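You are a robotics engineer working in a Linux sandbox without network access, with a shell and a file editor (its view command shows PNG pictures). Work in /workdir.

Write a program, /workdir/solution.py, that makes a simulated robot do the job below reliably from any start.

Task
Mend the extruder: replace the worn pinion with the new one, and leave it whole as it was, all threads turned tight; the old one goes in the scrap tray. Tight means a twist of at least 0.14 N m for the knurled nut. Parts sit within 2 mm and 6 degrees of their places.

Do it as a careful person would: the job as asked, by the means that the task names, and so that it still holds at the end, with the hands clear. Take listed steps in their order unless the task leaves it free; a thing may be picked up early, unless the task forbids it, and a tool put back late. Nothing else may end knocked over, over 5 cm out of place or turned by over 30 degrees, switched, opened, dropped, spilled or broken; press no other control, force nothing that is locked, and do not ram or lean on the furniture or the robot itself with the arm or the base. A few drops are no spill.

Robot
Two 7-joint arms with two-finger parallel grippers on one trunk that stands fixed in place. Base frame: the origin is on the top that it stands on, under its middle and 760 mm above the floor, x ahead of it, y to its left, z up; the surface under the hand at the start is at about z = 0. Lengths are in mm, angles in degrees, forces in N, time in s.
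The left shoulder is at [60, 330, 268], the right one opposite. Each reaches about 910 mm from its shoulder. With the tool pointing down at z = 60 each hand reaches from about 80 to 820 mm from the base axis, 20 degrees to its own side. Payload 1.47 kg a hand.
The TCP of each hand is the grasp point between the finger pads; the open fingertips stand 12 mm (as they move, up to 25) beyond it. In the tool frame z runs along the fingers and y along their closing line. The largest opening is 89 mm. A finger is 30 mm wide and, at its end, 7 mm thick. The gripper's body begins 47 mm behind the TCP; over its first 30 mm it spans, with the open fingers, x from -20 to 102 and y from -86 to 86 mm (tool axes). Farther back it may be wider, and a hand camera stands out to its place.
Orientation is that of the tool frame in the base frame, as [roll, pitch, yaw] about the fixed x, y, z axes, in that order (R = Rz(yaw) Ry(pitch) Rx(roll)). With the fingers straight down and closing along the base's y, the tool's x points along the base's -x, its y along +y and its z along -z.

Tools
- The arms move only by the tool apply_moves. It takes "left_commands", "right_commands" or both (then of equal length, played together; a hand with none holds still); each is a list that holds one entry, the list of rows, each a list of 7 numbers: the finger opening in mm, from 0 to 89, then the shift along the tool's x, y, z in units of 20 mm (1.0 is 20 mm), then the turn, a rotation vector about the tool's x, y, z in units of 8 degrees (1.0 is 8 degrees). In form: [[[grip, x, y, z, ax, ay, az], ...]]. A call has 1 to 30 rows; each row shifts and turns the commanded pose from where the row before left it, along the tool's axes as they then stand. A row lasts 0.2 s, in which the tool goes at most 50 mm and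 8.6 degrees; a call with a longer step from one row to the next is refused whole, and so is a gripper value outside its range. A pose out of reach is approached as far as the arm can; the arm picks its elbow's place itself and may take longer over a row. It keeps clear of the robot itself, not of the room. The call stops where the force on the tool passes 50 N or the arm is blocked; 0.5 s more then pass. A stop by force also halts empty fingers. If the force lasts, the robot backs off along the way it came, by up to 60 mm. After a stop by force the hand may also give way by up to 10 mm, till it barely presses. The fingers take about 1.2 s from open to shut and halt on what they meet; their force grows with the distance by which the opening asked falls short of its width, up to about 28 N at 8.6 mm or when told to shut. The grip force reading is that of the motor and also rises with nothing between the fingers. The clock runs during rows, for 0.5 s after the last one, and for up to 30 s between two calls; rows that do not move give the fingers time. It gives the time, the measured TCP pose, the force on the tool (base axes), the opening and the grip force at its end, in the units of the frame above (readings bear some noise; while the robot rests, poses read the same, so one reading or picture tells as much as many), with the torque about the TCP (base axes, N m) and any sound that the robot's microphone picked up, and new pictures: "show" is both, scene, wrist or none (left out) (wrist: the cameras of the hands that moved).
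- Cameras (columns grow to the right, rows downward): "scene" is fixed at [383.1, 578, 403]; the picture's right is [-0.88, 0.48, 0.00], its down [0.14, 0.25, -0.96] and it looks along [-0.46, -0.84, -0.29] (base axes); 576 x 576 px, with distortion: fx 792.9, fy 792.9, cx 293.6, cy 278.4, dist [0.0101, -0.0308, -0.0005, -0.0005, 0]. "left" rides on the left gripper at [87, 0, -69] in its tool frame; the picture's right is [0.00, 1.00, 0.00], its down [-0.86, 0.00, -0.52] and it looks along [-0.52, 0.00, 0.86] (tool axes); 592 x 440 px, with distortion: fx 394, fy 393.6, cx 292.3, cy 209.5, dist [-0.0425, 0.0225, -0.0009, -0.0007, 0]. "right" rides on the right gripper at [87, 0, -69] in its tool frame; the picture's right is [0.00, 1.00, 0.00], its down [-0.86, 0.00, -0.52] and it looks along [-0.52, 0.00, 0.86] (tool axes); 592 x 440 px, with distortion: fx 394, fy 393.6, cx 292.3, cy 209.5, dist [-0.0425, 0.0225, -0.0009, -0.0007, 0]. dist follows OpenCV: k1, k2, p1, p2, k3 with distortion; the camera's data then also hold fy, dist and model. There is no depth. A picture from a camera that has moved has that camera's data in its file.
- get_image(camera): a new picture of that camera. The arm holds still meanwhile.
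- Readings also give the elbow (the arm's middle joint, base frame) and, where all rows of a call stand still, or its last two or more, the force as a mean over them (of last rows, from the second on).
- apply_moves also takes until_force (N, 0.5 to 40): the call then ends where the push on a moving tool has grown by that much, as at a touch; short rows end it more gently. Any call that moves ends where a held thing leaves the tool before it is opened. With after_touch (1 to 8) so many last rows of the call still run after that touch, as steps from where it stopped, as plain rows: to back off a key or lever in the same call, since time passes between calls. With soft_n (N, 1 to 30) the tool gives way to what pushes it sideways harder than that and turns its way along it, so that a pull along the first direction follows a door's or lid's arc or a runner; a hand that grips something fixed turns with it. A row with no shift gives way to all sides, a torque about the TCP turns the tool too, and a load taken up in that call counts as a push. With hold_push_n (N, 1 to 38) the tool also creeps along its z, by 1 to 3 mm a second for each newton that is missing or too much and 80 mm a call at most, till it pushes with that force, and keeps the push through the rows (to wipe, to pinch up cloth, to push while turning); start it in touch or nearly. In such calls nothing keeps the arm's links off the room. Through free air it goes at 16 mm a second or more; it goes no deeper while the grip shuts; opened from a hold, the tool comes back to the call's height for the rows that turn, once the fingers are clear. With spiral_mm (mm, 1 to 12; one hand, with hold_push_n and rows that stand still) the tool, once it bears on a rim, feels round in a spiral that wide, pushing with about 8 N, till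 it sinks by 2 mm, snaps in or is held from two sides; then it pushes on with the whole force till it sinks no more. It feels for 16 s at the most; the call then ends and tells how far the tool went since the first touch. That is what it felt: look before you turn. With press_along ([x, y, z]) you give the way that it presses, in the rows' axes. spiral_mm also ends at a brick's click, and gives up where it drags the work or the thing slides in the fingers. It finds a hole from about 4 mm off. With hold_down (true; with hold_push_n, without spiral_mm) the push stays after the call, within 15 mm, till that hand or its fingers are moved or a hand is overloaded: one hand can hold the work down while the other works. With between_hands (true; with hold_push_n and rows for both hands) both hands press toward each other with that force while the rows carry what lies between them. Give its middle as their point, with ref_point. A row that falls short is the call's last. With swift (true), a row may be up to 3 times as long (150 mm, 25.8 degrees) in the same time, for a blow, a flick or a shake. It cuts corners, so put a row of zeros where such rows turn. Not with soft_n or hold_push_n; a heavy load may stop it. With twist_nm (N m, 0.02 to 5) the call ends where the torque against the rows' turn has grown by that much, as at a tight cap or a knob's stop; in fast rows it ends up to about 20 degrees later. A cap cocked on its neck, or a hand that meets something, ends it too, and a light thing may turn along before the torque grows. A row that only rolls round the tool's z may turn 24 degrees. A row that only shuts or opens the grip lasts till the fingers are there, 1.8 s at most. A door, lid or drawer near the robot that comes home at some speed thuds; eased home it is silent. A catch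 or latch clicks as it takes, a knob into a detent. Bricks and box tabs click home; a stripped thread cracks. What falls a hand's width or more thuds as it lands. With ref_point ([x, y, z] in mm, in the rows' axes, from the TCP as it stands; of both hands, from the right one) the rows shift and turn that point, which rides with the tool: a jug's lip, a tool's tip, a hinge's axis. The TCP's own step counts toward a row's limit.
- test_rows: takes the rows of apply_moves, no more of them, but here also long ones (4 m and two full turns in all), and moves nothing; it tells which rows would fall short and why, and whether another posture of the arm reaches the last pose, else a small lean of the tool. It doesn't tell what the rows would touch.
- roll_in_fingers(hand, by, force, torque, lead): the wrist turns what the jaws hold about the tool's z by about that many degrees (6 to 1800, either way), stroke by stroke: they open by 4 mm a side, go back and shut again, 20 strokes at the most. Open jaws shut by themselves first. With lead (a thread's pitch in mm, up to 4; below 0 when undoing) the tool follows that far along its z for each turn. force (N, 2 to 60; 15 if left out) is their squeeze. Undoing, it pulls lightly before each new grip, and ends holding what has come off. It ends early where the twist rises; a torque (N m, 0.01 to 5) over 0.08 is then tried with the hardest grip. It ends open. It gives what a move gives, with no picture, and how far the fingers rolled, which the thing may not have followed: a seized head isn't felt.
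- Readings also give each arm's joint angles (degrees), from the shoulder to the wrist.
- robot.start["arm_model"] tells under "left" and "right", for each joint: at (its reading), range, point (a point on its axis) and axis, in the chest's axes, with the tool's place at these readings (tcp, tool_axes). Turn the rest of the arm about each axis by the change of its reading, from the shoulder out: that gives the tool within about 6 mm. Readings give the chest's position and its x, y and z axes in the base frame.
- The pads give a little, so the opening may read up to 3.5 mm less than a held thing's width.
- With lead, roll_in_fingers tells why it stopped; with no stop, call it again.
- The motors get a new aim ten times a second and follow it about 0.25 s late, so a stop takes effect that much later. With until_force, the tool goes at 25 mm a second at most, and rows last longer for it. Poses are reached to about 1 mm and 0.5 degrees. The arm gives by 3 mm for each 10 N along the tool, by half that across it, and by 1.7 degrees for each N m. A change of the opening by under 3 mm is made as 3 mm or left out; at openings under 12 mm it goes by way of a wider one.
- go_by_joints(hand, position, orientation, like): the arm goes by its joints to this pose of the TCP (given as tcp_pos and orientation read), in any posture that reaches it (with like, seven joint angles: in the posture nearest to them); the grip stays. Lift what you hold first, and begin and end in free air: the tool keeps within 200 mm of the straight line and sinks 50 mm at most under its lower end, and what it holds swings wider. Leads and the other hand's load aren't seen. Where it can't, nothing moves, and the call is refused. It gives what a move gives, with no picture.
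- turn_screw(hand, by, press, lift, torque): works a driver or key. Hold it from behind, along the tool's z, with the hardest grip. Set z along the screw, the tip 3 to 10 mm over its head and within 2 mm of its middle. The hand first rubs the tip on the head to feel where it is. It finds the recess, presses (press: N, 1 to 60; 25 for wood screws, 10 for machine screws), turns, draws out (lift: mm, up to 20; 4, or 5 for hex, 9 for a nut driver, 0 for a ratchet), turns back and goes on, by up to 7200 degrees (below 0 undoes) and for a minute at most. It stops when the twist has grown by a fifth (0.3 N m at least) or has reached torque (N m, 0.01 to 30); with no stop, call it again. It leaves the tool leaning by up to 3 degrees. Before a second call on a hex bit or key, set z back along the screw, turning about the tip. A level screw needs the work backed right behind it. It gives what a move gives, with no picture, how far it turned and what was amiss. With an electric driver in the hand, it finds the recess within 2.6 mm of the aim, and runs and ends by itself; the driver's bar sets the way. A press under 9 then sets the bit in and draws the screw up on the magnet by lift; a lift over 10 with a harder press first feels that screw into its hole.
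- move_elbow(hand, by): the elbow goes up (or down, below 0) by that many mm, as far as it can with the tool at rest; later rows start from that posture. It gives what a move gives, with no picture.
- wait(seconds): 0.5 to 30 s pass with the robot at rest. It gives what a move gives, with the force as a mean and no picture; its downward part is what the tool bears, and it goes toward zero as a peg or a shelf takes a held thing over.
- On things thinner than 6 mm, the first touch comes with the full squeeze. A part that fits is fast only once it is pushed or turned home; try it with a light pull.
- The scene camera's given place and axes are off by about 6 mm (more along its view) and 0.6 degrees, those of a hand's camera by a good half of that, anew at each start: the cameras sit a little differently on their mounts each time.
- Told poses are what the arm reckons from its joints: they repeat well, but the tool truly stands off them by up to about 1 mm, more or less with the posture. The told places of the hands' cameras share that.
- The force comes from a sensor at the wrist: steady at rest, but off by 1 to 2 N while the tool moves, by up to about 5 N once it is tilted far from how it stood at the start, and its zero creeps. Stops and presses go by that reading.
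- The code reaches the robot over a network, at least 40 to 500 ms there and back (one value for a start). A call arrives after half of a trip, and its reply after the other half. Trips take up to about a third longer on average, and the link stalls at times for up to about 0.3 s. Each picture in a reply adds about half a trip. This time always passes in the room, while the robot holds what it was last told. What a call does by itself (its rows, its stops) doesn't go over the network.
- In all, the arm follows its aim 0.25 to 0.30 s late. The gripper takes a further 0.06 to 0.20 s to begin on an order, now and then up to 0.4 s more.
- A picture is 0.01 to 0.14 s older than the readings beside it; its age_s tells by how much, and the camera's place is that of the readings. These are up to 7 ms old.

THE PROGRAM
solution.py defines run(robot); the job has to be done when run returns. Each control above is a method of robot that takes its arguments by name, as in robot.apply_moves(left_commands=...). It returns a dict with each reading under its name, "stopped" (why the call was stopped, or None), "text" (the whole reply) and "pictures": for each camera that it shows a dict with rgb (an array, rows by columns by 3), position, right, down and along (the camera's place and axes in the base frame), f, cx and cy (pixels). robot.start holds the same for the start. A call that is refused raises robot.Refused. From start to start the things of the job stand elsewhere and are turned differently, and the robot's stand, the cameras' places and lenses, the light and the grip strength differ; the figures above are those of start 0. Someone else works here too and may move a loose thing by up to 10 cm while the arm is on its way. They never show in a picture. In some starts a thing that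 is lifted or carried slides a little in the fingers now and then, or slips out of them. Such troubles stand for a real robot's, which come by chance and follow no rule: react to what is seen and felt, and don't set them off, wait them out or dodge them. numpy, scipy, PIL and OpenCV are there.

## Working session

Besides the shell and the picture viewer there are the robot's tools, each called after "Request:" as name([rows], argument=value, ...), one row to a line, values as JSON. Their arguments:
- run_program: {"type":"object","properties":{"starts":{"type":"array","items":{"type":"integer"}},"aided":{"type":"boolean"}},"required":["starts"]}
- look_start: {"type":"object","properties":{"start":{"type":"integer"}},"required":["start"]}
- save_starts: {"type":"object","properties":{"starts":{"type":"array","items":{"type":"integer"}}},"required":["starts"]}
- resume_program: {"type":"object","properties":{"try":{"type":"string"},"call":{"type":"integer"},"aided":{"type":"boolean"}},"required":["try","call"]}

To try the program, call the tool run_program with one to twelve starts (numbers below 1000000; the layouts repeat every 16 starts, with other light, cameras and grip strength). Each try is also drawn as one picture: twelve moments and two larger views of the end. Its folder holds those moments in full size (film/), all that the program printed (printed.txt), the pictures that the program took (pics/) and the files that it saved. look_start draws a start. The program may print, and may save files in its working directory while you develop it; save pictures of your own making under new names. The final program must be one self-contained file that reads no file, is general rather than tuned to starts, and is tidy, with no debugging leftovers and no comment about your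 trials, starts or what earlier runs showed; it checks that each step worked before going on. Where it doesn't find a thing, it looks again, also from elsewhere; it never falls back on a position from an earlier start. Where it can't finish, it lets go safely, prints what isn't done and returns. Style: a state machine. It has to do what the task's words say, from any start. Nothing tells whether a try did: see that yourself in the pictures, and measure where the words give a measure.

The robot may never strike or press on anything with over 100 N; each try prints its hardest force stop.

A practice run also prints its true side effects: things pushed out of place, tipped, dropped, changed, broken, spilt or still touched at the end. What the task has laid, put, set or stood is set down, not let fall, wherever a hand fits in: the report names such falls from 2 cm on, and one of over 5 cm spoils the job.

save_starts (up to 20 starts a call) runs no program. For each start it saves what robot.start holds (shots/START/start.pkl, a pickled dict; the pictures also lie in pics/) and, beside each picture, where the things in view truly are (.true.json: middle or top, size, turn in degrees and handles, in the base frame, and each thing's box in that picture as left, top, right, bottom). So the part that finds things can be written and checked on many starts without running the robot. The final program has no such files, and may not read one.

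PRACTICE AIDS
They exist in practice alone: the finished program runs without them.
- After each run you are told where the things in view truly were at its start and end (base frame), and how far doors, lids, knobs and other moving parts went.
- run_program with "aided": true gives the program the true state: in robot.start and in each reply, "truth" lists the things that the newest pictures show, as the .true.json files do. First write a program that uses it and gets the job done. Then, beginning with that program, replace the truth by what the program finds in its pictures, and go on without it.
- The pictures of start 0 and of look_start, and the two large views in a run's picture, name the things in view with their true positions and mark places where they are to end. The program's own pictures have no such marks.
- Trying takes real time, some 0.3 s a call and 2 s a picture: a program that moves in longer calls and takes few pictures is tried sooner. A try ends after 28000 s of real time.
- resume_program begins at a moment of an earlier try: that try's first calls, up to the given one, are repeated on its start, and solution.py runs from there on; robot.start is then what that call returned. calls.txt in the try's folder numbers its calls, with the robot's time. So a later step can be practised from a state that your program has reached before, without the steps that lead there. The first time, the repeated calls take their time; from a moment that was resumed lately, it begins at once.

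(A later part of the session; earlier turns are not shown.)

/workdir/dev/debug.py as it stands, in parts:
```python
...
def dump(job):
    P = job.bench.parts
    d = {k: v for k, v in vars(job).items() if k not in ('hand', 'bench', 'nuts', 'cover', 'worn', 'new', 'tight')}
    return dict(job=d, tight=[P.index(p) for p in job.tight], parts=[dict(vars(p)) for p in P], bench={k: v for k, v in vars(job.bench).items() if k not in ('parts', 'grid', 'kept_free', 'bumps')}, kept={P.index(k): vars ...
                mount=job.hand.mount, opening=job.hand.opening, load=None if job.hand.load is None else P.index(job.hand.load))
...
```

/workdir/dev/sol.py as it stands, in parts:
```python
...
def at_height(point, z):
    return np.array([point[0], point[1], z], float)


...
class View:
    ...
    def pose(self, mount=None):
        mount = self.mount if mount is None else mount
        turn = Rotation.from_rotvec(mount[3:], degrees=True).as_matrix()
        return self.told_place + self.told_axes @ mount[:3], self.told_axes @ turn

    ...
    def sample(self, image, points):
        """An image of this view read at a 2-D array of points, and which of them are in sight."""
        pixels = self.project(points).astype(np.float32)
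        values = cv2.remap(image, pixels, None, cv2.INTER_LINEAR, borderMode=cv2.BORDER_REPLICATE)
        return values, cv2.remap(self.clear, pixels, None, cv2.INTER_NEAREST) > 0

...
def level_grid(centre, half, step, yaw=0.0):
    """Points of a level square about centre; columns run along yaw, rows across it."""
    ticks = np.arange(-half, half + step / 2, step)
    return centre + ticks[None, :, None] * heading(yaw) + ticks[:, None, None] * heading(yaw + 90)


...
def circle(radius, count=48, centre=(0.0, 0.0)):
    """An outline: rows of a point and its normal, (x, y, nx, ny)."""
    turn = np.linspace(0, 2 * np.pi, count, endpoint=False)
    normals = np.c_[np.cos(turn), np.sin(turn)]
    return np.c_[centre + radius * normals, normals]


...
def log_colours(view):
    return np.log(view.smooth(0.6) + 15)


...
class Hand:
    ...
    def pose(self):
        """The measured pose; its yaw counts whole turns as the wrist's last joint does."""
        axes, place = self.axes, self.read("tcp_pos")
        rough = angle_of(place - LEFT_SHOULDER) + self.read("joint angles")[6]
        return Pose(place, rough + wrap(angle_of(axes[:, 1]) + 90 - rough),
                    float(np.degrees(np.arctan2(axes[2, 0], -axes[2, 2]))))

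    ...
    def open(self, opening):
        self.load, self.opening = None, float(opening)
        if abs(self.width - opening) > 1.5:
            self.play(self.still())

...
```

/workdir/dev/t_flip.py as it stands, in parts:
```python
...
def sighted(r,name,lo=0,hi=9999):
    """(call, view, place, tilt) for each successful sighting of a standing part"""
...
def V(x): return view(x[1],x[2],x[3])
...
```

```bash
cd /workdir && cat src/b_view.py src/c_find.py
```

```text
# ---------------------------------------------------------------------------------------------
# Pictures
# ---------------------------------------------------------------------------------------------

class View:
    """A picture of the hand camera. `mount` is the shared correction of the camera's told pose."""

    def __init__(self, picture, opening, mount):
        self.rgb = np.asarray(picture["rgb"], np.float32)
        self.told_place = np.array(picture["position"], float)
        self.told_axes = np.array([picture["right"], picture["down"], picture["along"]], float).T
        self.matrix = np.array([[picture["f"], 0, picture["cx"]],
                                [0, picture.get("fy", picture["f"]), picture["cy"]], [0, 0, 1.0]])
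        self.distortion = np.array(picture.get("dist", [0.0] * 5), float)
        self.mount = mount
        self.clear = self._beside_fingers(opening)

    def _beside_fingers(self, opening):
        """The mask of the pixels that the fingers leave free."""
        tool_to_camera = np.array([[0, 1, 0], [-0.856, 0, -0.517], [-0.517, 0, 0.856]])
        tip = np.interp(opening, [40, 70, 89], [FINGER_REACH, 21, 12])
        mask = np.ones(self.rgb.shape[:2], np.uint8)
        for side in (-1, 1):
            corners = [(x, side * (opening / 2 + out), z) for x in (-17, 17)
                       for out, z in ((-1, tip), (10, tip), (-1, -45), (32, -45))]
            pixels = self._pixels((np.array(corners) - CAMERA_PLACE) @ tool_to_camera.T)
            cv2.fillConvexPoly(mask, cv2.convexHull(pixels.astype(np.int32)), 0)
        return mask

    def _pixels(self, local):
        depth = np.maximum(local[..., 2], 1.0)
        x, y = np.clip(local[..., 0] / depth, -1.2, 1.2), np.clip(local[..., 1] / depth, -1.2, 1.2)
        k1, k2, p1, p2, k3 = self.distortion
        r2 = x * x + y * y
        radial = 1 + r2 * (k1 + r2 * (k2 + r2 * k3))
        u = x * radial + 2 * p1 * x * y + p2 * (r2 + 2 * x * x)
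        v = y * radial + 2 * p2 * x * y + p1 * (r2 + 2 * y * y)
        return np.stack([u, v], -1) * np.diag(self.matrix)[:2] + self.matrix[:2, 2]

    def pose(self, mount=None):
        mount = self.mount if mount is None else mount
        turn = Rotation.from_rotvec(mount[3:], degrees=True).as_matrix()
        return self.told_place + self.told_axes @ mount[:3], self.told_axes @ turn

    def project(self, points, mount=None):
        place, axes = self.pose(mount)
        return self._pixels((np.asarray(points, float) - place) @ axes)

    def ray(self, pixel):
        flat = cv2.undistortPoints(np.array([[pixel]], float), self.matrix, self.distortion)[0, 0]
        way = self.pose()[1] @ np.append(flat, 1.0)
        return way / np.linalg.norm(way)

    def locate(self, pixel, z):
        """The point at height z that this pixel shows."""
        place, way = self.pose()[0], self.ray(pixel)
        return place + way * (z - place[2]) / min(way[2], -1e-3)

    def sample(self, image, points):
        """An image of this view read at a 2-D array of points, and which of them are in sight."""
        pixels = self.project(points).astype(np.float32)
        values = cv2.remap(image, pixels, None, cv2.INTER_LINEAR, borderMode=cv2.BORDER_REPLICATE)
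        return values, cv2.remap(self.clear, pixels, None, cv2.INTER_NEAREST) > 0

    def smooth(self, sigma=0.8):
        return cv2.GaussianBlur(self.rgb, (0, 0), sigma)


def mean_share(views, images, points, doubt=1e-3):
    """The mean of one image per view at a 2-D array of points; doubt counts as so many blank views."""
    samples = [view.sample(image, points) for view, image in zip(views, images)]
    return sum(values * seen for values, seen in samples) / (sum(seen * 1.0 for _, seen in samples) + doubt)


def bench_grid(z, step=1.0):
    """Points over the whole work area at height z; columns run along x, rows along y."""
    xs, ys = (np.arange(low, high, step) for low, high in zip(*WORK_AREA))
    return np.dstack([*np.meshgrid(xs, ys), np.full((len(ys), len(xs)), float(z))])


def ring_kernel(inner, outer, sector=None):
    """An averaging kernel over a ring, or over one of its eight sectors."""
    ticks = np.arange(-int(outer), int(outer) + 1)
    x, y = np.meshgrid(ticks, ticks)
    inside = (np.hypot(x, y) >= inner) & (np.hypot(x, y) <= outer)
    if sector is not None:
        inside &= np.abs(wrap(np.degrees(np.arctan2(y, x)) - 45 * sector)) <= 30
    return (inside / inside.sum()).astype(np.float32)


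def disc(radius):
    return (ring_kernel(0, radius) > 0).astype(np.uint8)


def ring_mean(image, inner, outer):
    return cv2.filter2D(image, -1, ring_kernel(inner, outer))


def sector_means(image, inner, outer):
    return np.array([cv2.filter2D(image, -1, ring_kernel(inner, outer, sector)) for sector in range(8)])


def peaks(score, grid, least, apart, count=6):
    """The points of the grid where the score peaks, best first."""
    score, found = cv2.GaussianBlur(score.astype(np.float32), (0, 0), 1.0), []
    while len(found) < count and score.max() > least:
        row, column = np.unravel_index(score.argmax(), score.shape)
        found.append(grid[row, column].copy())
        cv2.circle(score, (int(column), int(row)), apart, least - 1.0, -1)
    return found


def level_grid(centre, half, step, yaw=0.0):
    """Points of a level square about centre; columns run along yaw, rows across it."""
    ticks = np.arange(-half, half + step / 2, step)
    return centre + ticks[None, :, None] * heading(yaw) + ticks[:, None, None] * heading(yaw + 90)


def triangulate(sightings):
    """The point nearest to the rays of these (view, pixel) pairs."""
    normal, moment = np.zeros((3, 3)), np.zeros(3)
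    for view, pixel in sightings:
        across = np.eye(3) - np.outer(view.ray(pixel), view.ray(pixel))
        normal += across
        moment += across @ view.pose()[0]
    return np.linalg.lstsq(normal, moment, rcond=None)[0]


def hue_and_saturation(rgb):
    red, green, blue = np.moveaxis(rgb, -1, 0)
    hue = np.degrees(np.arctan2(np.sqrt(3) * (green - blue), 2 * red - green - blue))
    return hue.astype(np.float32), (np.ptp(rgb, axis=-1) / (rgb.max(-1) + 8)).astype(np.float32)


def blueness(rgb):
    return (rgb[..., 2] - rgb[..., 0]) / (rgb[..., 2] + rgb[..., 0] + 20)


def hue_over_bench(view):
    """How much yellower than the wood around it each pixel is, and its saturation."""
    hue, saturation = hue_and_saturation(view.smooth(1.0))
    woody = (hue > 8) & (hue < 42) & (saturation > 0.2) & (view.clear > 0)
    local = np.full_like(hue, np.median(hue[woody]) if woody.any() else 25.0)
    for band in (12, 6):
        weight = (woody & (np.abs(hue - local) < band)).astype(np.float32)
        local += cv2.blur((hue - local) * weight, (71, 71)) / (cv2.blur(weight, (71, 71)) + 0.02)
    return hue - local, saturation


def circle(radius, count=48, centre=(0.0, 0.0)):
    """An outline: rows of a point and its normal, (x, y, nx, ny)."""
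    turn = np.linspace(0, 2 * np.pi, count, endpoint=False)
    normals = np.c_[np.cos(turn), np.sin(turn)]
    return np.c_[centre + radius * normals, normals]


def rectangle(length, width, step=2.0):
    along, across = (np.arange(-size / 2 + 2, size / 2 - 1.9, step) for size in (length, width))
    return np.array([(x, side * width / 2, 0, side) for side in (-1, 1) for x in along]
                    + [(side * length / 2, y, side, 0) for side in (-1, 1) for y in across])


def fit_outline(view, image, outline, centre, yaw=0.0, reaches=(2.0, 1.2, 0.8), wall=0.0):
    """Pull a level outline onto the edges of an image; walls that face the camera count by their foot.

    Returns its centre, its yaw and the share of the outline that lies on an edge.
    """
    centre, share = np.array(centre, float), 0.0
    grain = max(0.3, np.linalg.norm(centre - view.pose()[0]) / view.matrix[0, 0])
    for reach in reaches:
        axes = np.array([heading(yaw), heading(yaw + 90)])
        points, normals = outline[:, :2] @ axes, outline[:, 2:] @ axes
        points[((view.pose()[0] - centre - points) * normals).sum(1) > 0, 2] -= wall
        offsets = grain / 4 * np.arange(-int(4 * reach / grain) - 8, int(4 * reach / grain) + 9)
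        profiles, seen = view.sample(image, centre + points[:, None] + offsets[:, None] * normals[:, None])
        slopes = ndimage.gaussian_filter1d(np.atleast_3d(profiles), 3, axis=1, order=1, mode="nearest")
        strength = np.linalg.norm(slopes, axis=2)[:, 5:-5]
        best = strength.argmax(1)
        usable = seen[:, len(offsets) // 2] & (best > 0) & (best < strength.shape[1] - 1)
        if usable.sum() < 8:
            return centre, yaw, 0.0
        found = offsets[5:-5][best][usable]
        lever = np.radians(np.cross(points, normals)[:, 2])
        design = np.c_[normals[:, :2], lever, np.ones(len(lever))][usable]
        weights = np.ones(len(found))
        for _ in range(6):
            step = np.linalg.solve((design.T * weights) @ design + 1e-2 * np.eye(4), (design.T * weights) @ found)
            misfit = found - design @ step
            weights = 1 / (1 + (misfit / (0.25 * reach)) ** 2)
        centre[:2] += step[:2]
        yaw += step[2]
        share = float((np.abs(misfit) < 0.8 * grain).sum() / len(outline))
    return centre, yaw, share


# ---------------------------------------------------------------------------------------------
# Finding things
# ---------------------------------------------------------------------------------------------

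def ring_colour(view, centre, radius):
    """The median colour on a level circle."""
    colours, _ = view.sample(view.rgb, centre + np.pad(circle(radius)[None, :, :2], ((0, 0), (0, 0), (0, 1))))
    return np.median(colours[0], axis=0)


def log_colours(view):
    return np.log(view.smooth(0.6) + 15)


def find_nuts(view, top):
    """The bores of all blue nuts in a view, taking their top faces to lie at this height."""
    rgb, grid = view.smooth(0.6), bench_grid(top)
    plan, seen = view.sample(blueness(rgb), grid)
    plan = np.clip(plan, -0.1, 0.3) * seen
    collar = np.sort(sector_means(plan, 5, 8.5), axis=0)[2]
    bores = []
    for guess in peaks(np.minimum(collar, collar - ring_mean(plan, 0, 2.5)), grid, 0.1, 12):
        _, green, blue_part = ring_colour(view, guess, 6.5)
        bore, _, share = fit_outline(view, rgb[..., 2] - rgb[..., 0], circle(NUT_BORE / 2), guess)
        if share > 0.55 and green < 0.85 * blue_part:
            bores.append(bore)
    return bores


def find_nut_pair(view):
    """The two nuts on the extruder, ordered along the base's y, or None."""
    for pair in combinations(find_nuts(view, NUT_SEAT + NUT_HEIGHT), 2):
        if abs(gap(*pair) - STUD_SPACING) < 5:
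            return sorted(pair, key=lambda bore: bore[1])
    return None


def calibrate(views, mount):
    """Correct the camera's mount from views of both nuts; returns their tops, or None."""
    pairs = [(view, pair) for view in views if (pair := find_nut_pair(view))]
    if len(pairs) < 4:
        return None
    pixels = [view.project(pair) for view, pair in pairs]

    def misfits(unknowns):
        nuts = unknowns[6:].reshape(2, 3)
        seen = [(view.project(nuts, unknowns[:6]) - pixel).ravel() for (view, _), pixel in zip(pairs, pixels)]
        priors = [unknowns[:6] / (3, 3, 6, 0.4, 0.4, 0.4), nuts[:, 2] - NUT_SEAT - NUT_HEIGHT]
        return np.concatenate(seen + priors)

    guess = np.r_[mount, np.median([pair for _, pair in pairs], axis=0).ravel()]
    result = least_squares(misfits, guess, loss="soft_l1")
    if np.median(np.abs(result.fun[:-8])) > 1.0:
        return None
    mount[:] = result.x[:6]
    return result.x[6:].reshape(2, 3)


def brassiness(view):
    excess, saturation = hue_over_bench(view)
    return np.clip(excess / 12, 0, 1) * ((saturation > 0.25) & (excess < 40))


def over_wood(view):
    """The red, the green and the blue of each pixel, as multiples of the wood's."""
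    rgb = view.smooth(1.0) + 10
    hue, saturation = hue_and_saturation(rgb)
    woody = (hue > 8) & (hue < 40) & (saturation > 0.3) & (view.clear > 0)
    return np.moveaxis(rgb / np.median(rgb[woody] if woody.any() else rgb.reshape(-1, 3), axis=0), -1, 0)


def dullness(view):
    """How clearly each pixel lies in a blob of the worn pinion's dark olive, with its pale groove filled in."""
    hue, saturation = hue_and_saturation(view.smooth(1.0) + 10)
    red, green, _ = over_wood(view)
    olive = np.clip((green / red - 1.05) / 0.15, 0, 1) * np.clip((0.8 - red) / 0.15, 0, 1)
    blobs = (olive * (np.abs(hue - 35) < 17) * (saturation > 0.17)).astype(np.float32)
    for operation, radius in ((cv2.MORPH_OPEN, 1.2), (cv2.MORPH_CLOSE, 3.0)):
        blobs = cv2.morphologyEx(blobs, operation, disc(max(1.0, radius * view.matrix[0, 0] / view.pose()[0][2])))
    return blobs


def paleness(view):
    red, _, blue = over_wood(view)
    return ((blue > 1.7 * red) & (blue < 4 * red) & (red > 0.55)).astype(np.float32)


def bluish(view):
    return np.clip(blueness(view.smooth()) / 0.3, 0, 1)


def find_spots(views, feature, heights, radius, least):
    """Places at one of these heights where the views agree on a lone spot of a feature, best first."""
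    images, scores = [feature(view).astype(np.float32) for view in views], []
    for z in heights:
        grid = bench_grid(z)
        total, count = np.zeros(grid.shape[:2], np.float32), np.zeros(grid.shape[:2], np.float32)
        for view, image in zip(views, images):
            plan, seen = view.sample(image, grid)
            seen = cv2.erode(seen.astype(np.uint8), np.ones((15, 15)))
            around = sector_means(plan, radius + 5, radius + 10).max(0)
            total += seen * np.maximum(ring_mean(plan, 0, radius - 1) - around, 0)
            count += seen
        scores.append(total / (count + 0.7))
    grid[..., 2] = np.take(heights, np.argmax(scores, axis=0))
    return peaks(np.max(scores, axis=0), grid, least, 20)


def find_upright_pinion(view, near, top, within=14.0):
    """The middle of the top face of an upright brass pinion near this place, or None."""
    colours, grid = log_colours(view), level_grid(at_height(near, top), within + 7, 0.5)
    light, seen = view.sample(colours[..., :2].mean(2), grid)
    score = (sector_means(light, 8, 12).min(0) - ring_mean(light, 0, 4)) * seen
    for guess in peaks(score, grid, 0.25, 12, count=2):
        face = ring_colour(view, guess, 5.2)
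        hue, saturation = hue_and_saturation(face)
        if not (27 < hue < 65 and saturation > 0.3 or face[:2].min() > 230):
            continue
        bore, _, bore_share = fit_outline(view, colours, circle(PINION_BORE / 2), guess, reaches=(1.2, 0.8))
        rim, _, rim_share = fit_outline(view, colours, circle(PINION_DIAMETER / 2), bore, reaches=(1.0, 0.7))
        if bore_share + rim_share > 1.1:
            return rim if rim_share > 0.5 else bore
    return None


def way_to_teeth(views, middle):
    """The way that a lying pinion's toothed end points: teeth show as fine stripes along its axis."""
    ticks = np.arange(-12, 12.1, 0.25)
    spot = ticks[None, :] + 1j * ticks[:, None]
    grain, square = np.zeros(spot.shape, complex), 0j
    for view in views:
        light, _ = view.sample(np.log(view.rgb[..., 1] + 15), level_grid(middle + 6 * UP, 12, 0.25))
        fine = cv2.GaussianBlur(light, (0, 0), 1.0) - cv2.GaussianBlur(light, (0, 0), 3.0)
        slope = np.gradient(fine, axis=1) + 1j * np.gradient(fine, axis=0)
        grain += slope ** 2 / (np.abs(slope) + 1e-3)
        square += (slope ** 4 / (np.abs(slope) ** 3 + 1e-9))[np.abs(spot) < 7].sum()

    def stripes(way):
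        turn = np.exp(-1j * np.radians(way))
        band = ((spot * turn).real > 4) & ((spot * turn).real < 8) & (np.abs((spot * turn).imag) < 5)
        return -(grain[band] * turn ** 2).real.mean()

    return float(wrap(max(np.degrees(np.angle(square)) / 4 + 90 * np.arange(4), key=stripes)))


def way_of_bore(views, middle):
    """The way that a lying nut's bore points: across the long side of its blue shape."""
    grid = level_grid(middle, 17, 0.5)
    blue = np.mean([view.sample(bluish(view), grid)[0] for view in views], axis=0) > 0.5
    spots = (grid[..., 0] + 1j * grid[..., 1])[blue]
    return float(np.degrees(np.angle(np.sum((spots - spots.sum() / max(len(spots), 1)) ** 2))) / 2 + 90)


def find_hole(view, near):
    """A hole in the cover within a few mm of this point of its top face, or None."""
    colours, grid = log_colours(view), level_grid(near, 12, 0.5)
    light, seen = view.sample(colours.mean(2), grid)
    score = (sector_means(light, 8, 11).min(0) - ring_mean(light, 0, 5)) * seen
    for guess in peaks(score * (np.linalg.norm(grid - near, axis=2) < 7.5), grid, 0.08, 12, count=1):
        hole, _, share = fit_outline(view, colours, circle(COVER_BORE / 2), guess, reaches=(1.0, 0.7))
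        return hole if share > 0.5 else guess
    return None


def fit_cover(view, guess, yaw):
    """The middle of the cover's top face and the way to its shaft hole, from a close guess, or None.

    Down on the bench its stud holes are empty and have to show as well.
    """
    middle, yaw, share = fit_outline(view, log_colours(view)[..., 2], rectangle(COVER_LENGTH, COVER_WIDTH),
                                     guess, yaw, reaches=(3.5, 1.5, 0.8), wall=COVER_HEIGHT)
    hole = find_hole(view, middle) if share > 0.3 else None
    if hole is None:
        return None
    if guess[2] < 3 * COVER_HEIGHT:
        ends = [find_hole(view, middle + side * STUD_SPACING / 2 * heading(yaw)) for side in (-1, 1)]
        face = ring_colour(view, hole, 5.5)[2]
        if any(end is None or ring_colour(view, end, 5.5)[2] < 0.65 * face for end in ends):
            return None
        middle = np.mean(ends, axis=0)
    if (hole - middle) @ heading(yaw) < -SHAFT_OFFSET / 2:
        yaw += 180
    by_hole = hole - SHAFT_OFFSET * heading(yaw)
    return (by_hole, float(wrap(yaw))) if gap(by_hole, middle) < SHAFT_OFFSET else None


def find_cover(view, top):
    """Like fit_cover, for a cover anywhere in the view whose top face lies at this height."""
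    grid = bench_grid(top, 2.0)
    plan, seen = view.sample(paleness(view), grid)
    offsets, yaws, scores = level_grid(np.zeros(3), 50, 2.0), np.arange(0, 180, 4), []
    for yaw in yaws:
        beyond = beyond_rectangle(offsets, yaw, COVER_LENGTH, COVER_WIDTH)
        inside, margin = beyond < 0, (beyond > 0) & (beyond < 8)
        scores.append(cv2.filter2D(plan * seen, -1, inside / inside.sum() - margin / margin.sum()))
    for guess in peaks(np.max(scores, axis=0), grid, 0.4, 10, count=3):
        column, row = np.round((guess - grid[0, 0])[:2] / 2).astype(int)
        found = fit_cover(view, guess, yaws[np.argmax([score[row, column] for score in scores])])
        if found:
            return found
    return None


def whiteness(view):
    saturation = hue_and_saturation(view.smooth(1.0))[1]
    return paleness(view) * np.clip((over_wood(view)[0] - 0.55) / 0.4, 0, 1) * np.clip((0.32 - saturation) / 0.08, 0, 1)


def find_white_things(views, near):
    """The points at any height where the views agree on something white and no larger than the cover.

    The clearest and nearest come first.
    """
    images, heights, scores = [whiteness(view) for view in views], np.arange(8, 100, 6), []
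    for z in heights:
        grid = level_grid(at_height(near, z), 240, 2.0)
        agreed = mean_share(views, images, grid, doubt=0.5) ** 3
        scores.append(ring_mean(agreed, 0, 15) - 2.5 * ring_mean(agreed, 24, 29))
    grid[..., 2] = heights[np.argmax(scores, axis=0)]
    nearness = np.exp(-np.sum((grid - near)[..., :2] ** 2, axis=2) / 130 ** 2)
    return peaks(np.max(scores, axis=0) * nearness, grid, 0.004, 25)


def box_skin(size):
    """Points spread over the faces of a box, and for each the normal of its patch, as long as the patch is large."""
    points, patches = [], []
    for axis, side in product(range(3), (-0.5, 0.5)):
        ticks = [[side] if k == axis else (np.arange(count) + 0.5) / count - 0.5 for k, count in enumerate((14, 8, 4))]
        face = list(product(*ticks))
        points += face
        patches += [np.eye(3)[axis] * size.prod() / size[axis] / len(face)] * len(face)
    return np.array(points) * size, np.array(patches)


def find_tumbled_cover(views, near):
    """The middle and the axes of a cover that lies any way up near this point, or None.

    It is the box whose silhouettes hold the most white and the least bright colour; shaded faces may be dark.
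    """
    whites, (skin, patches) = [whiteness(view) for view in views], box_skin(COVER_SIZE)
    evidence = [cv2.GaussianBlur(2 * white - np.clip(2.5 * over_wood(view)[0] - 1, 0.15, 1), (0, 0), 1.5)
                for view, white in zip(views, whites)]

    def misfits(unknowns):
        middles, axes = unknowns[:3].T, Rotation.from_euler("ZYX", unknowns[3:].T, degrees=True).as_matrix()
        points, total = middles[:, None] + skin @ axes.transpose(0, 2, 1), 0.0
        for view, image in zip(views, evidence):
            values, seen = view.sample(image, points)
            sight = np.einsum("kij,ki->kj", axes, view.pose()[0] - middles)
            facing = np.abs(sight @ patches.T) / np.linalg.norm(sight, axis=1, keepdims=True)
            total -= (np.where(points[..., 2] > -1, values * seen, -1) * facing).sum(1)
        return total

    best = differential_evolution(misfits, [*zip(near - 28, near + 28), (-100, 100), (-70, 70), (-50, 140)], popsize=40,
                                  maxiter=80, tol=0.003, recombination=0.9, seed=0, polish=False, vectorized=True,
                                  updating="deferred").x
    middle, axes = best[:3], Rotation.from_euler("ZYX", best[3:], degrees=True).as_matrix()
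    upper = max((1, 2), key=lambda axis: abs(axes[2, axis]))
    face = middle + axes[:, upper] * np.copysign(COVER_SIZE[upper] / 2, axes[2, upper])
    shares = [mean_share(views, whites, face + np.outer(run, axes[:, 0])[None]).mean()
              for run in (np.r_[-35:-8], np.r_[8:35], np.r_[-50:-43, 43:50])]
    return (middle, axes) if min(shares[:2]) > 0.55 > shares[2] + 0.15 else None


def tray_yellow(view):
    excess, saturation = hue_over_bench(view)
    return ((excess > 12) & (excess < 45) & (saturation > 0.35)).astype(np.float32)


def find_tray(views):
    """The middle and yaw of the yellow tray if the views together show all of it, else None."""
    grid = bench_grid(TRAY_RIM - 1)
    share = mean_share(views, [tray_yellow(view) for view in views], grid)
    yellow = cv2.morphologyEx((share > 0.55).astype(np.uint8), cv2.MORPH_CLOSE, np.ones((5, 5)))
    yellow = cv2.morphologyEx(ndimage.binary_fill_holes(yellow).astype(np.uint8), cv2.MORPH_OPEN, np.ones((9, 9)))
    for contour in cv2.findContours(yellow, cv2.RETR_EXTERNAL, cv2.CHAIN_APPROX_NONE)[0]:
        (column, row), sides, turn = cv2.minAreaRect(contour)
        filled = cv2.contourArea(cv2.convexHull(contour)) / (sides[0] * sides[1] + 1)
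        if abs(max(sides) - TRAY_LENGTH) < 10 and abs(min(sides) - TRAY_WIDTH) < 10 and filled > 0.8:
            return at_height(grid[0, 0] + (column, row, 0), 0.0), turn + 90 * (sides[1] > sides[0])
    return None


def bare_share(views, points):
    """For each of a 2-D array of points, the share of the views that show bare wood behind it."""
    votes, count = np.zeros(points.shape[:2]), np.zeros(points.shape[:2])
    for view in views:
        excess, saturation = hue_over_bench(view)
        bare = (excess > -9) & (excess < 5.5) & (saturation > 0.3)
        glare = (saturation < 0.35) & (view.rgb[..., 0] > 200)
        masks, seen = view.sample(np.dstack([bare, glare]).astype(np.float32), points)
        weight = seen * (1 - 0.8 * masks[..., 1])
        votes += weight * masks[..., 0]
        count += weight
    return votes / np.maximum(count, 0.5)
```

```bash
cd /workdir && cat src/d_hand.py; cat dev/mk.py; cat /tmp/h.py; cat dev/drop.sh
```

```text
# ---------------------------------------------------------------------------------------------
# The hand
# ---------------------------------------------------------------------------------------------

class Trouble(Exception):
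    """A step did not work out."""


class Blocked(Trouble):
    """The hand has not got to where it was sent."""


class OutOfReach(Blocked):
    """The arm has fallen short of a pose."""


class Slipped(Trouble):
    """What the hand carried has left the fingers."""


@dataclass
class Pose:
    """A tool pose. The camera's side faces yaw; with tilt the fingers point toward that side."""
    place: np.ndarray
    yaw: float
    tilt: float = 0.0

    @property
    def axes(self):
        return Rotation.from_euler("ZXY", [self.yaw, 180, self.tilt], degrees=True).as_matrix()

    @classmethod
    def putting(cls, tool_point, target, yaw, tilt=0.0):
        """The pose that brings a point of the tool frame to a target, with the wrist's roll in range."""
        pose = cls(np.zeros(3), yaw, tilt)
        pose.place = target - pose.axes @ tool_point
        pose.yaw = pose.bearing + wrap(yaw - pose.bearing)
        return pose

    @property
    def bearing(self):
        return angle_of(self.place - LEFT_SHOULDER)

    def shifted(self, shift):
        return Pose(self.place + shift, self.yaw, self.tilt)

    def backed(self, distance):
        return self.shifted(-distance * self.axes[:, 2])

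    def toward(self, other, share):
        return Pose(self.place + share * (other.place - self.place), self.yaw + share * (other.yaw - self.yaw),
                    self.tilt + share * (other.tilt - self.tilt))

    def steps_to(self, other, step, turn):
        """Evenly spaced poses after this one up to the other."""
        count = int(np.ceil(max(np.linalg.norm(other.place - self.place) / step, 1e-3,
                                np.hypot(other.yaw - self.yaw, other.tilt - self.tilt) / turn)))
        return [self.toward(other, (index + 1) / count) for index in range(count)]


class Hand:
    """The left hand. Every move starts from the measured pose."""

    def __init__(self, robot):
        self.robot = robot
        self.reading = robot.start
        self.mount = np.zeros(6)
        self.opening = 89.0
        self.load = None

    def read(self, name):
        return np.array(self.reading["left_" + name], float)

    @property
    def axes(self):
        return Rotation.from_euler("xyz", self.read("orientation"), degrees=True).as_matrix()

    @property
    def pose(self):
        """The measured pose; its yaw counts whole turns as the wrist's last joint does."""
        axes, place = self.axes, self.read("tcp_pos")
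        rough = angle_of(place - LEFT_SHOULDER) + self.read("joint angles")[6]
        return Pose(place, rough + wrap(angle_of(axes[:, 1]) + 90 - rough),
                    float(np.degrees(np.arctan2(axes[2, 0], -axes[2, 2]))))

    @property
    def width(self):
        return float(self.read("grip_width"))

    def holds(self, part):
        return part is not None and self.width > part.widths[0] - 2.5

    def to_tool(self, point):
        return (point - self.read("tcp_pos")) @ self.axes

    def from_tool(self, point):
        return self.read("tcp_pos") + self.axes @ point

    def view(self):
        return View(self.robot.get_image(camera="left")["pictures"]["left"], self.width, self.mount)

    def play(self, rows, **options):
        """Run rows of motion; returns why they were stopped, or None."""
        for first in range(0, len(rows), 30):
            commands = [[[float(value) for value in row] for row in rows[first:first + 30]]]
            self.reading = self.robot.apply_moves(left_commands=commands, **options)
            stopped = self.reading["stopped"]
            if self.load is not None and not self.holds(self.load):
                raise Slipped(f"the {self.load.name} slipped out of the fingers")
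            if stopped:
                return stopped
        return None

    def still(self, count=1, opening=None):
        return [[self.opening if opening is None else opening, 0, 0, 0, 0, 0, 0]] * count

    def spin(self, angle, step=22.5, opening=None):
        """Rows that turn the upright tool counter-clockwise as seen from above."""
        count = int(np.ceil(abs(angle) / step))
        return [[self.opening if opening is None else opening, 0, 0, 0, 0, 0, -angle / count / 8]] * count

    def rows_through(self, poses, step, turn, opening=None):
        last, axes, rows = self.pose, self.axes, []
        for goal in poses:
            for pose in last.steps_to(goal, step, turn):
                shift = (pose.place - last.place) @ axes
                twist = Rotation.from_matrix(axes.T @ pose.axes).as_rotvec(degrees=True)
                rows.append([self.opening if opening is None else opening, *shift / 20, *twist / 8])
                last, axes = pose, pose.axes
        return rows

    def reaches(self, poses, opening=None):
        """Whether the arm can pass through these poses, clear of the robot itself."""
        rows = [[float(value) for value in row] for row in self.rows_through(poses, 150, 30, opening)]
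        try:
            return "left hand would fall short" not in self.robot.test_rows(left_commands=[rows])
        except self.robot.Refused:
            return False

    def move(self, *poses, step=30.0):
        """Go through poses in free air. Down among the things on the bench, go slowly and stop at a touch."""
        legs = zip([self.pose, *poses], poses)
        for descending, group in groupby(legs, lambda leg: leg[1].place[2] < min(leg[0].place[2] - 3, LOW_AIR)):
            goals = [goal for _, goal in group]
            if descending:
                stopped = self.play(self.rows_through(goals, 5, 7.5), until_force=7)
            else:
                stopped = self.play(self.rows_through(goals, step, 7.5) + self.still())
            if stopped:
                raise Blocked(f"the hand was stopped on its way: {stopped}")
            if not self.is_at(goals[-1], 2.0):
                self.play(self.rows_through(goals[-1:], 5, 7.5) + self.still(), until_force=7)
            if not self.is_at(goals[-1], 5.0):
                raise OutOfReach("the arm does not reach a pose")

    def retreat(self, distance):
        """Draw back along the fingers, as far as the arm can."""
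        stopped = self.play(self.rows_through([self.pose.backed(distance)], 12, 7.5))
        if stopped:
            raise Blocked(f"the hand was stopped on its way: {stopped}")

    def is_at(self, pose, within):
        """Whether the hand is within so many mm and degrees of a pose."""
        now = self.pose
        return max(np.linalg.norm(now.place - pose.place), abs(now.yaw - pose.yaw), abs(now.tilt - pose.tilt)) < within

    def feel(self, pose, force=3.0, step=1.5):
        """Go slowly to a pose; returns whether the hand touched something first."""
        return bool(self.play(self.rows_through([pose], step, 7.5), until_force=force))

    def open(self, opening):
        self.load, self.opening = None, float(opening)
        if abs(self.width - opening) > 1.5:
            self.play(self.still())

    def release(self):
        """Open the fingers a little if they are shut."""
        if self.opening == 0:
            self.open(max(self.width + 10, NARROW_OPENING))

    def grip(self, part):
        """Shut the fingers; returns whether something of the part's width lies between them."""
        self.opening = 0.0
        self.play(self.still())
        if part.widths[0] < self.width < part.widths[1]:
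            self.load = part
        return self.load is part

    def swing(self, side, pose, joints):
        """Take either arm by its joints to a pose, in the posture nearest to these joint angles."""
        orientation = Rotation.from_matrix(pose.axes).as_euler("xyz", degrees=True).tolist()
        self.reading = self.robot.go_by_joints(hand=side, position=pose.place.tolist(),
                                               orientation=orientation, like=list(joints))


import sys, glob, argparse
a=argparse.ArgumentParser(); a.add_argument('--state'); a.add_argument('--first',default=''); a.add_argument('--hook'); a.add_argument('--final',action='store_true'); a=a.parse_args()
src=''.join(open(f).read() for f in sorted(glob.glob('/workdir/src/[a-z]_*.py')))
open('/workdir/dev/sol.py','w').write(src)
if not a.final:
    src+=f"\nSTATE={open(a.state).read() if a.state else ''!r}\nFIRST={a.first!r}\nHOOK={open(a.hook).read() if a.hook else ''!r}\n"+open('/workdir/dev/debug.py').read()
open('/workdir/solution.py','w').write(src); compile(src,'solution.py','exec')
_w = way_to_teeth
way_to_teeth = lambda v, m: wrap(_w(v, m) + 180)
def on_undo_nut(self):
    LOG('## EXTRA')
    for tilt in (5, 5, 5, 20):
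        vs = []
        for k in range(2):
            vs.append(self.look(self.new.top, tilt=tilt, unlike=vs + (old if 'old' in dir() else [])))
            self.sight(self.new, vs[-1], 22)
        old = vs[:1]
    return State.DONE
Repair.on_undo_nut = on_undo_nut
#!/bin/bash
# usage: drop.sh "{'cover':5}" seed [mk args]
sed "s/__DROPS__/$1/g; s/__SEED__/$2/" /workdir/dev/h_drop.tpl > /tmp/hook.py; shift 2; python3 /workdir/dev/mk.py --hook /tmp/hook.py "$@"
```

```bash
cd /workdir && cat > dev/t_rip2.py <<'E'
import sys; sys.path.insert(0,'/workdir/dev')
from t_flip import *
def spec(v,top,radius):
    colours,seen=v.sample(log_colours(v),top+np.pad(circle(radius,144)[None,:,:2],((0,0),(0,0),(0,1))))
    return np.linalg.norm(np.abs(np.fft.rfft(colours[0],axis=0)),axis=1)/72, seen.mean()
np.set_printoptions(precision=2,linewidth=220,suppress=True)
def band(s,a,b): return np.sqrt((s[a:b]**2).sum())
print('PINION')
for r,lo,hi in(('034_start20',96,200),('034_start36',96,200),('034_start68',96,200),('034_start52',172,300),('032_start131',0,900),('032_start164',100,900),('032_start142',0,900),('032_start150',0,900),('032_start151',0,900),('032_start157',0,900)):
    L=sighted(r,'new',lo,hi)
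    out=[]
    for x in L:
        v=V(x); s,seen=spec(v,at_height(x[4],17),7.4)
        out.append('%.2f/%.2f(%d)'%(band(s,16,20),band(s,11,15),np.linalg.norm(v.pose()[0]-x[4])))
    print(r,' '.join(out))
E
python3 dev/t_rip2.py
```

```text
PINION
034_start20 0.13/0.07(182) 0.31/0.07(182) 0.31/0.02(181) 0.23/0.10(181) 0.12/0.10(184) 0.12/0.07(182) 0.14/0.07(183) 0.11/0.09(181) 0.18/0.05(183) 0.11/0.08(183)
034_start36 0.51/0.03(180) 0.26/0.13(180) 0.30/0.09(181) 0.50/0.04(181) 0.49/0.04(180) 0.15/0.08(180) 0.10/0.06(181) 0.26/0.11(180) 0.24/0.07(182) 0.27/0.07(180)
034_start68 0.71/0.04(176) 0.56/0.10(176) 0.60/0.09(177) 0.25/0.09(178) 0.69/0.04(176) 0.17/0.13(176) 0.13/0.08(176) 0.25/0.12(177) 0.38/0.09(178) 0.24/0.11(176)
034_start52 0.49/0.04(185) 0.37/0.17(184) 0.42/0.12(185) 0.47/0.05(185) 0.16/0.15(186) 0.16/0.08(184) 0.13/0.07(184) 0.26/0.10(184) 0.21/0.12(185) 0.17/0.10(185)
032_start131 0.02/0.04(184) 0.02/0.02(183) 0.02/0.04(188) 0.01/0.04(160) 0.03/0.04(187) 0.03/0.02(186) 0.03/0.05(157) 0.04/0.09(136)
032_start164 0.02/0.02(173) 0.03/0.07(174) 0.03/0.04(176) 0.03/0.08(146) 0.04/0.05(127)
032_start142 0.01/0.03(178) 0.02/0.04(177) 0.02/0.02(181) 0.02/0.02(151)
032_start150 0.02/0.03(180) 0.02/0.05(181) 0.03/0.06(182) 0.03/0.06(153) 0.04/0.06(133)
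032_start151 0.02/0.04(184) 0.02/0.05(183) 0.02/0.02(188) 0.03/0.05(161) 0.01/0.05(188) 0.02/0.05(186) 0.03/0.04(156)
032_start157 0.03/0.03(187) 0.03/0.06(188) 0.02/0.03(193) 0.02/0.03(163) 0.07/0.09(144) 0.04/0.03(192) 0.03/0.04(188) 0.03/0.04(160)
```

```bash
cd /workdir && cat > dev/t_rip3.py <<'E'
import sys; sys.path.insert(0,'/workdir/dev')
from t_flip import *
def spec(v,top,radius):
    colours,seen=v.sample(log_colours(v),top+np.pad(circle(radius,144)[None,:,:2],((0,0),(0,0),(0,1))))
    return np.linalg.norm(np.abs(np.fft.rfft(colours[0],axis=0)),axis=1)/72, seen.mean()
np.set_printoptions(precision=2,linewidth=220,suppress=True)
def band(s,a,b): return np.sqrt((s[a:b]**2).sum())
rows=[]
for r,lo,hi in(('033_start138',650,870),('033_start139',0,2000),('033_start143',0,2000),('032_start131',0,900),('032_start164',100,900),('032_start142',0,900)):
    L=sighted(r,'nut',lo,hi)
    out=[]
    for x in L:
        v=V(x); s,seen=spec(v,at_height(x[4],14),10.4)
        out.append('%d:%s:%.2f(%d)'%(x[0],x[5],band(s,12,16),np.linalg.norm(v.pose()[0]-x[4])))
    print(r,' '.join(out))
    L=L[:14]
    row=[V(x).sample(V(x).rgb,level_grid(at_height(x[4],14),15,0.3))[0] for x in L]
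    rows.append(np.hstack(row+[np.zeros((101,101,3))]*(14-len(row))))
Image.fromarray(np.vstack(rows).astype(np.uint8)).save('/tmp/m.png')
E
python3 dev/t_rip3.py
```

```text
033_start138 657:0:0.29(177) 660:0:0.51(176) 667:0:0.33(175) 669:0:0.38(147) 676:0:0.49(176) 678:0:0.66(147) 704:180:0.20(176) 708:180:0.32(177) 714:180:0.12(181) 716:180:0.11(153) 720:180:0.08(134) 728:None:0.08(181) 732:None:0.11(175) 734:None:0.10(147) 762:180:0.21(177) 765:180:0.20(175) 772:180:0.10(175) 774:180:0.13(148) 793:None:0.11(176) 796:None:0.13(176) 798:None:0.15(145) 817:None:0.11(176) 820:None:0.12(176) 822:None:0.11(146) 841:180:0.11(176) 844:180:0.10(175) 846:180:0.10(146) 865:180:0.10(176)
033_start139 101:0:0.42(180) 160:0:0.35(179) 786:0:0.74(176) 789:0:0.53(180) 794:0:0.64(186) 796:0:0.43(158) 800:0:0.60(195) 803:0:0.51(173) 805:0:0.64(145) 809:0:0.56(123) 817:0:0.47(175) 820:0:0.41(178) 822:0:0.36(149) 826:0:0.52(129) 848:180:0.15(179) 857:180:0.37(179) 870:180:0.43(186) 872:180:0.35(158) 876:180:0.18(139) 884:180:0.41(185) 891:180:0.10(180) 901:180:0.29(180) 906:180:0.34(179) 911:180:0.12(180) 913:180:0.13(150) 917:180:0.05(130) 1241:180:0.21(176) 1244:180:0.20(178) 1251:180:0.11(178) 1253:180:0.10(150) 1280:0:0.42(180) 1283:0:0.64(180) 1290:0:0.62(179) 1292:0:0.65(150) 1296:0:0.82(130) 1361:0:0.36(180) 1363:0:0.34(150) 1367:0:0.26(130)
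033_start143 102:0:0.36(182) 156:0:0.41(182) 549:0:0.33(186) 551:0:0.38(154) 555:0:0.42(133) 580:180:0.15(184) 585:180:0.28(184) 677:0:0.49(183) 680:0:0.40(183) 686:0:0.36(183) 688:0:0.30(154) 692:0:0.39(133)
032_start131 282:0:0.42(181) 343:0:0.24(180) 431:0:0.40(180) 433:0:0.45(152) 505:0:0.24(181) 507:0:0.28(152) 511:0:0.37(131)
032_start164 166:0:0.38(170) 224:0:0.37(172) 330:0:0.34(170) 332:0:0.41(142) 406:0:0.40(171) 408:0:0.43(142) 412:0:0.52(121)
032_start142 109:0:0.32(177) 168:0:0.31(177) 257:0:0.31(175) 259:0:0.37(147) 331:0:0.30(175) 333:0:0.33(147) 337:0:0.48(127)
```

View /tmp/m.png

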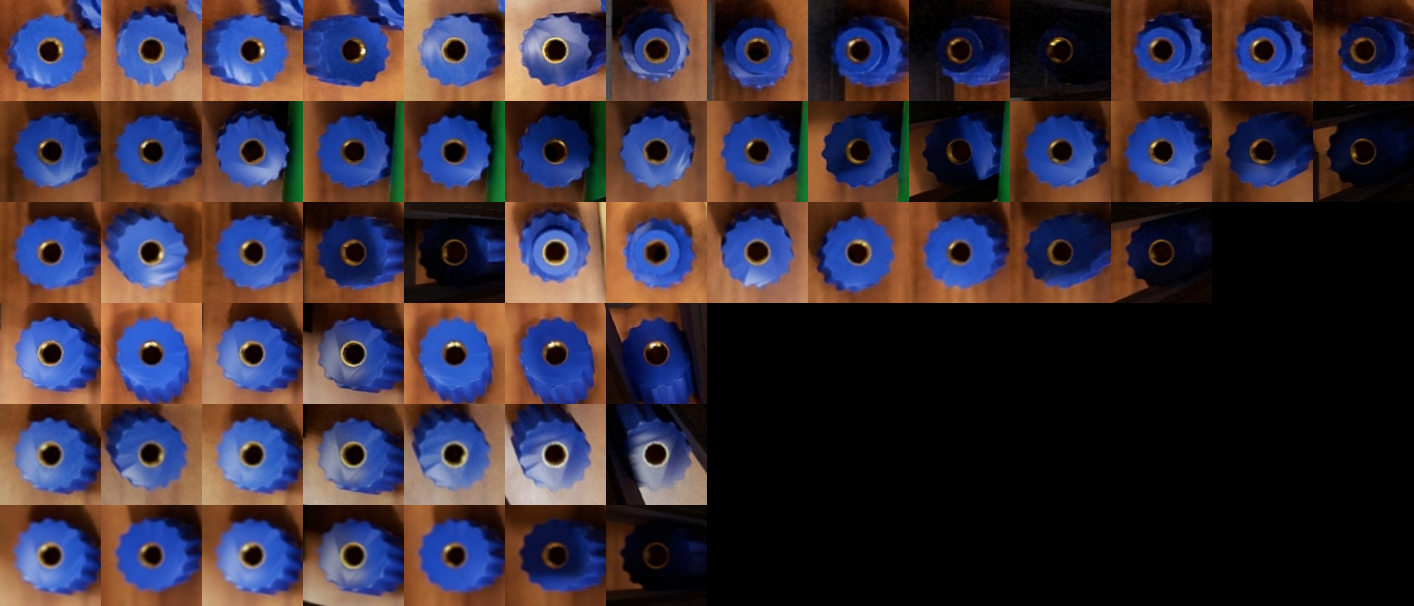

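```bash
cd /workdir && cat > dev/t_rip3.py <<'E'
import sys; sys.path.insert(0,'/workdir/dev')
from t_flip import *
def spec(v,top,radius):
    colours,seen=v.sample(log_colours(v),top+np.pad(circle(radius,144)[None,:,:2],((0,0),(0,0),(0,1))))
    return np.linalg.norm(np.abs(np.fft.rfft(colours[0],axis=0)),axis=1)/72, seen.mean()
np.set_printoptions(precision=2,linewidth=220,suppress=True)
def band(s,a,b): return np.sqrt((s[a:b]**2).sum())
S=[]
for r,lo,hi in(('033_start138',650,870),('033_start139',0,2000),('033_start143',0,2000),('032_start131',0,900),('032_start164',100,900),('032_start142',0,900)):
    L=sighted(r,'nut',lo,hi)
    out=[]
    for x in L:
        v=V(x)
        if np.linalg.norm(v.pose()[0]-x[4])<165: continue
        s,_=spec(v,at_height(x[4],14),10.4); s2,_=spec(v,at_height(x[4],10),10.4)
        if x[5]==0: S.append(s)
        out.append('%s:%.2f/%.2f'%({0:'UP',180:'inv',None:'?'}.get(x[5],x[5]),band(s,13,16),band(s2,13,16)))
    print(r,' '.join(out))
print(np.mean(S,0)[8:20])
E
python3 dev/t_rip3.py
```

```text
033_start138 UP:0.28/0.12 UP:0.50/0.25 UP:0.32/0.07 UP:0.48/0.16 inv:0.16/0.35 inv:0.32/0.33 inv:0.10/0.29 ?:0.06/0.44 ?:0.09/0.43 inv:0.19/0.62 inv:0.19/0.36 inv:0.08/0.58 ?:0.09/0.39 ?:0.11/0.40 ?:0.09/0.38 ?:0.09/0.40 inv:0.09/0.37 inv:0.08/0.39 inv:0.09/0.40
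033_start139 UP:0.42/0.15 UP:0.35/0.14 UP:0.72/0.36 UP:0.52/0.20 UP:0.64/0.38 UP:0.60/0.31 UP:0.51/0.17 UP:0.47/0.17 UP:0.41/0.11 inv:0.14/0.38 inv:0.37/0.39 inv:0.43/0.39 inv:0.41/0.38 inv:0.08/0.56 inv:0.28/0.37 inv:0.33/0.32 inv:0.10/0.40 inv:0.20/0.34 inv:0.18/0.41 inv:0.09/0.38 UP:0.40/0.31 UP:0.61/0.34 UP:0.59/0.13 UP:0.35/0.13
033_start143 UP:0.35/0.13 UP:0.40/0.09 UP:0.32/0.13 inv:0.13/0.40 inv:0.28/0.29 UP:0.48/0.29 UP:0.40/0.19 UP:0.35/0.11
032_start131 UP:0.40/0.12 UP:0.23/0.06 UP:0.38/0.13 UP:0.23/0.07
032_start164 UP:0.36/0.11 UP:0.37/0.12 UP:0.33/0.11 UP:0.39/0.11
032_start142 UP:0.30/0.10 UP:0.30/0.12 UP:0.30/0.09 UP:0.28/0.13
[0.04 0.04 0.04 0.07 0.09 0.23 0.3  0.14 0.05 0.04 0.02 0.02]
```

```bash
cd /workdir && ls runs | tr '\n' ' ' | head -c 3000; cat > dev/t_rip2.py <<'E'
import sys,os,pickle; sys.path.insert(0,'/workdir/dev')
from t_flip import *
def spec(v,lc,top,radius):
    colours,seen=v.sample(lc,top+np.pad(circle(radius,144)[None,:,:2],((0,0),(0,0),(0,1))))
    return np.abs(np.fft.rfft(colours[0],axis=0))/72
R=(6.6,7.0,7.4,7.8,8.2); D=[]
runs=[(r,0,100) for r in sorted(os.listdir('runs')) if r[:3] in ('025','026','027','028','029','030','031','032','033')]
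for r,lo,hi in [('034_start20',96,200),('034_start36',96,200),('034_start68',96,200),('034_start52',172,300)]+runs:
    try: L=sighted(r,'new',lo,hi)
    except Exception as e: continue
    for x in (L if r.startswith('034') else L[:2]):
        v=V(x); lc=log_colours(v)
        if np.linalg.norm(v.pose()[0]-x[4])<165: continue
        D.append((r,r.startswith('034'),np.array([spec(v,lc,at_height(x[4],17),q) for q in R])))
pickle.dump(D,open('/tmp/D.pkl','wb'))
np.set_printoptions(precision=3,linewidth=220,suppress=True)
print(len(D))
print(np.mean([np.linalg.norm(d[2][2],axis=1) for d in D if d[1]],0)[12:24])
for i,q in enumerate(R):
  for a,b in ((16,20),(17,20),(18,19),(17,19)):
    f=lambda d: np.linalg.norm(d[2][i,a:b])
    inv=np.sort([f(d) for d in D if d[1]]); up=np.sort([f(d) for d in D if not d[1]])
    print(q,a,b,inv[:3],up[-3:],round(inv[0]/up[-1],2))
E
python3 dev/t_rip2.py
```

```text
002_start1 003_start4 004_start0 005_start0 006_start0 007_start0 008_start0 009_start0 011_start0 012_start0 013_start10 013_start14 014_start100 014_start101 014_start102 014_start103 014_start104 014_start105 014_start107 014_start108 014_start96 014_start97 014_start98 014_start99 015_start98 016_start98 017_start97 018_start97 019_start97 020_start97 021_start114 021_start115 021_start116 021_start126 022_start116 023_start130 023_start132 023_start133 023_start140 024_start128 024_start129 024_start134 024_start135 024_start136 024_start148 025_start128 025_start137 025_start138 025_start139 025_start141 025_start143 025_start147 025_start148 026_start200 026_start201 027_start143 028_start147 029_start128 029_start137 029_start138 029_start141 031_start128 031_start138 031_start139 032_start131 032_start142 032_start150 032_start151 032_start157 032_start164 033_start128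 033_start137 033_start138 033_start139 033_start141 033_start143 034_start20 034_start36 034_start52 034_start68 89
[0.034 0.044 0.043 0.047 0.089 0.17  0.175 0.079 0.049 0.042 0.023 0.021]
6.6 16 20 [0.039 0.039 0.043] [0.025 0.026 0.045] 0.85
6.6 17 20 [0.026 0.027 0.035] [0.02  0.025 0.035] 0.73
6.6 18 19 [0.011 0.014 0.014] [0.013 0.018 0.02 ] 0.53
6.6 17 19 [0.022 0.024 0.024] [0.017 0.025 0.028] 0.8
7.0 16 20 [0.062 0.073 0.082] [0.028 0.029 0.03 ] 2.08
7.0 17 20 [0.047 0.058 0.059] [0.022 0.023 0.026] 1.81
7.0 18 19 [0.013 0.015 0.026] [0.017 0.019 0.019] 0.68
7.0 17 19 [0.035 0.048 0.049] [0.019 0.022 0.025] 1.39
7.4 16 20 [0.101 0.105 0.11 ] [0.033 0.037 0.047] 2.16
7.4 17 20 [0.063 0.083 0.092] [0.029 0.036 0.043] 1.47
7.4 18 19 [0.038 0.039 0.041] [0.021 0.023 0.025] 1.5
7.4 17 19 [0.058 0.063 0.078] [0.025 0.027 0.042] 1.39
7.8 16 20 [0.072 0.102 0.104] [0.044 0.045 0.051] 1.41
7.8 17 20 [0.055 0.088 0.09 ] [0.038 0.039 0.039] 1.4
7.8 18 19 [0.035 0.049 0.052] [0.024 0.026 0.028] 1.22
7.8 17 19 [0.051 0.086 0.086] [0.034 0.035 0.037] 1.39
8.2 16 20 [0.035 0.049 0.07 ] [0.045 0.047 0.049] 0.72
8.2 17 20 [0.032 0.043 0.06 ] [0.032 0.04  0.044] 0.74
8.2 18 19 [0.011 0.023 0.032] [0.024 0.024 0.033] 0.33
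8.2 17 19 [0.027 0.037 0.054] [0.031 0.031 0.038] 0.73
```

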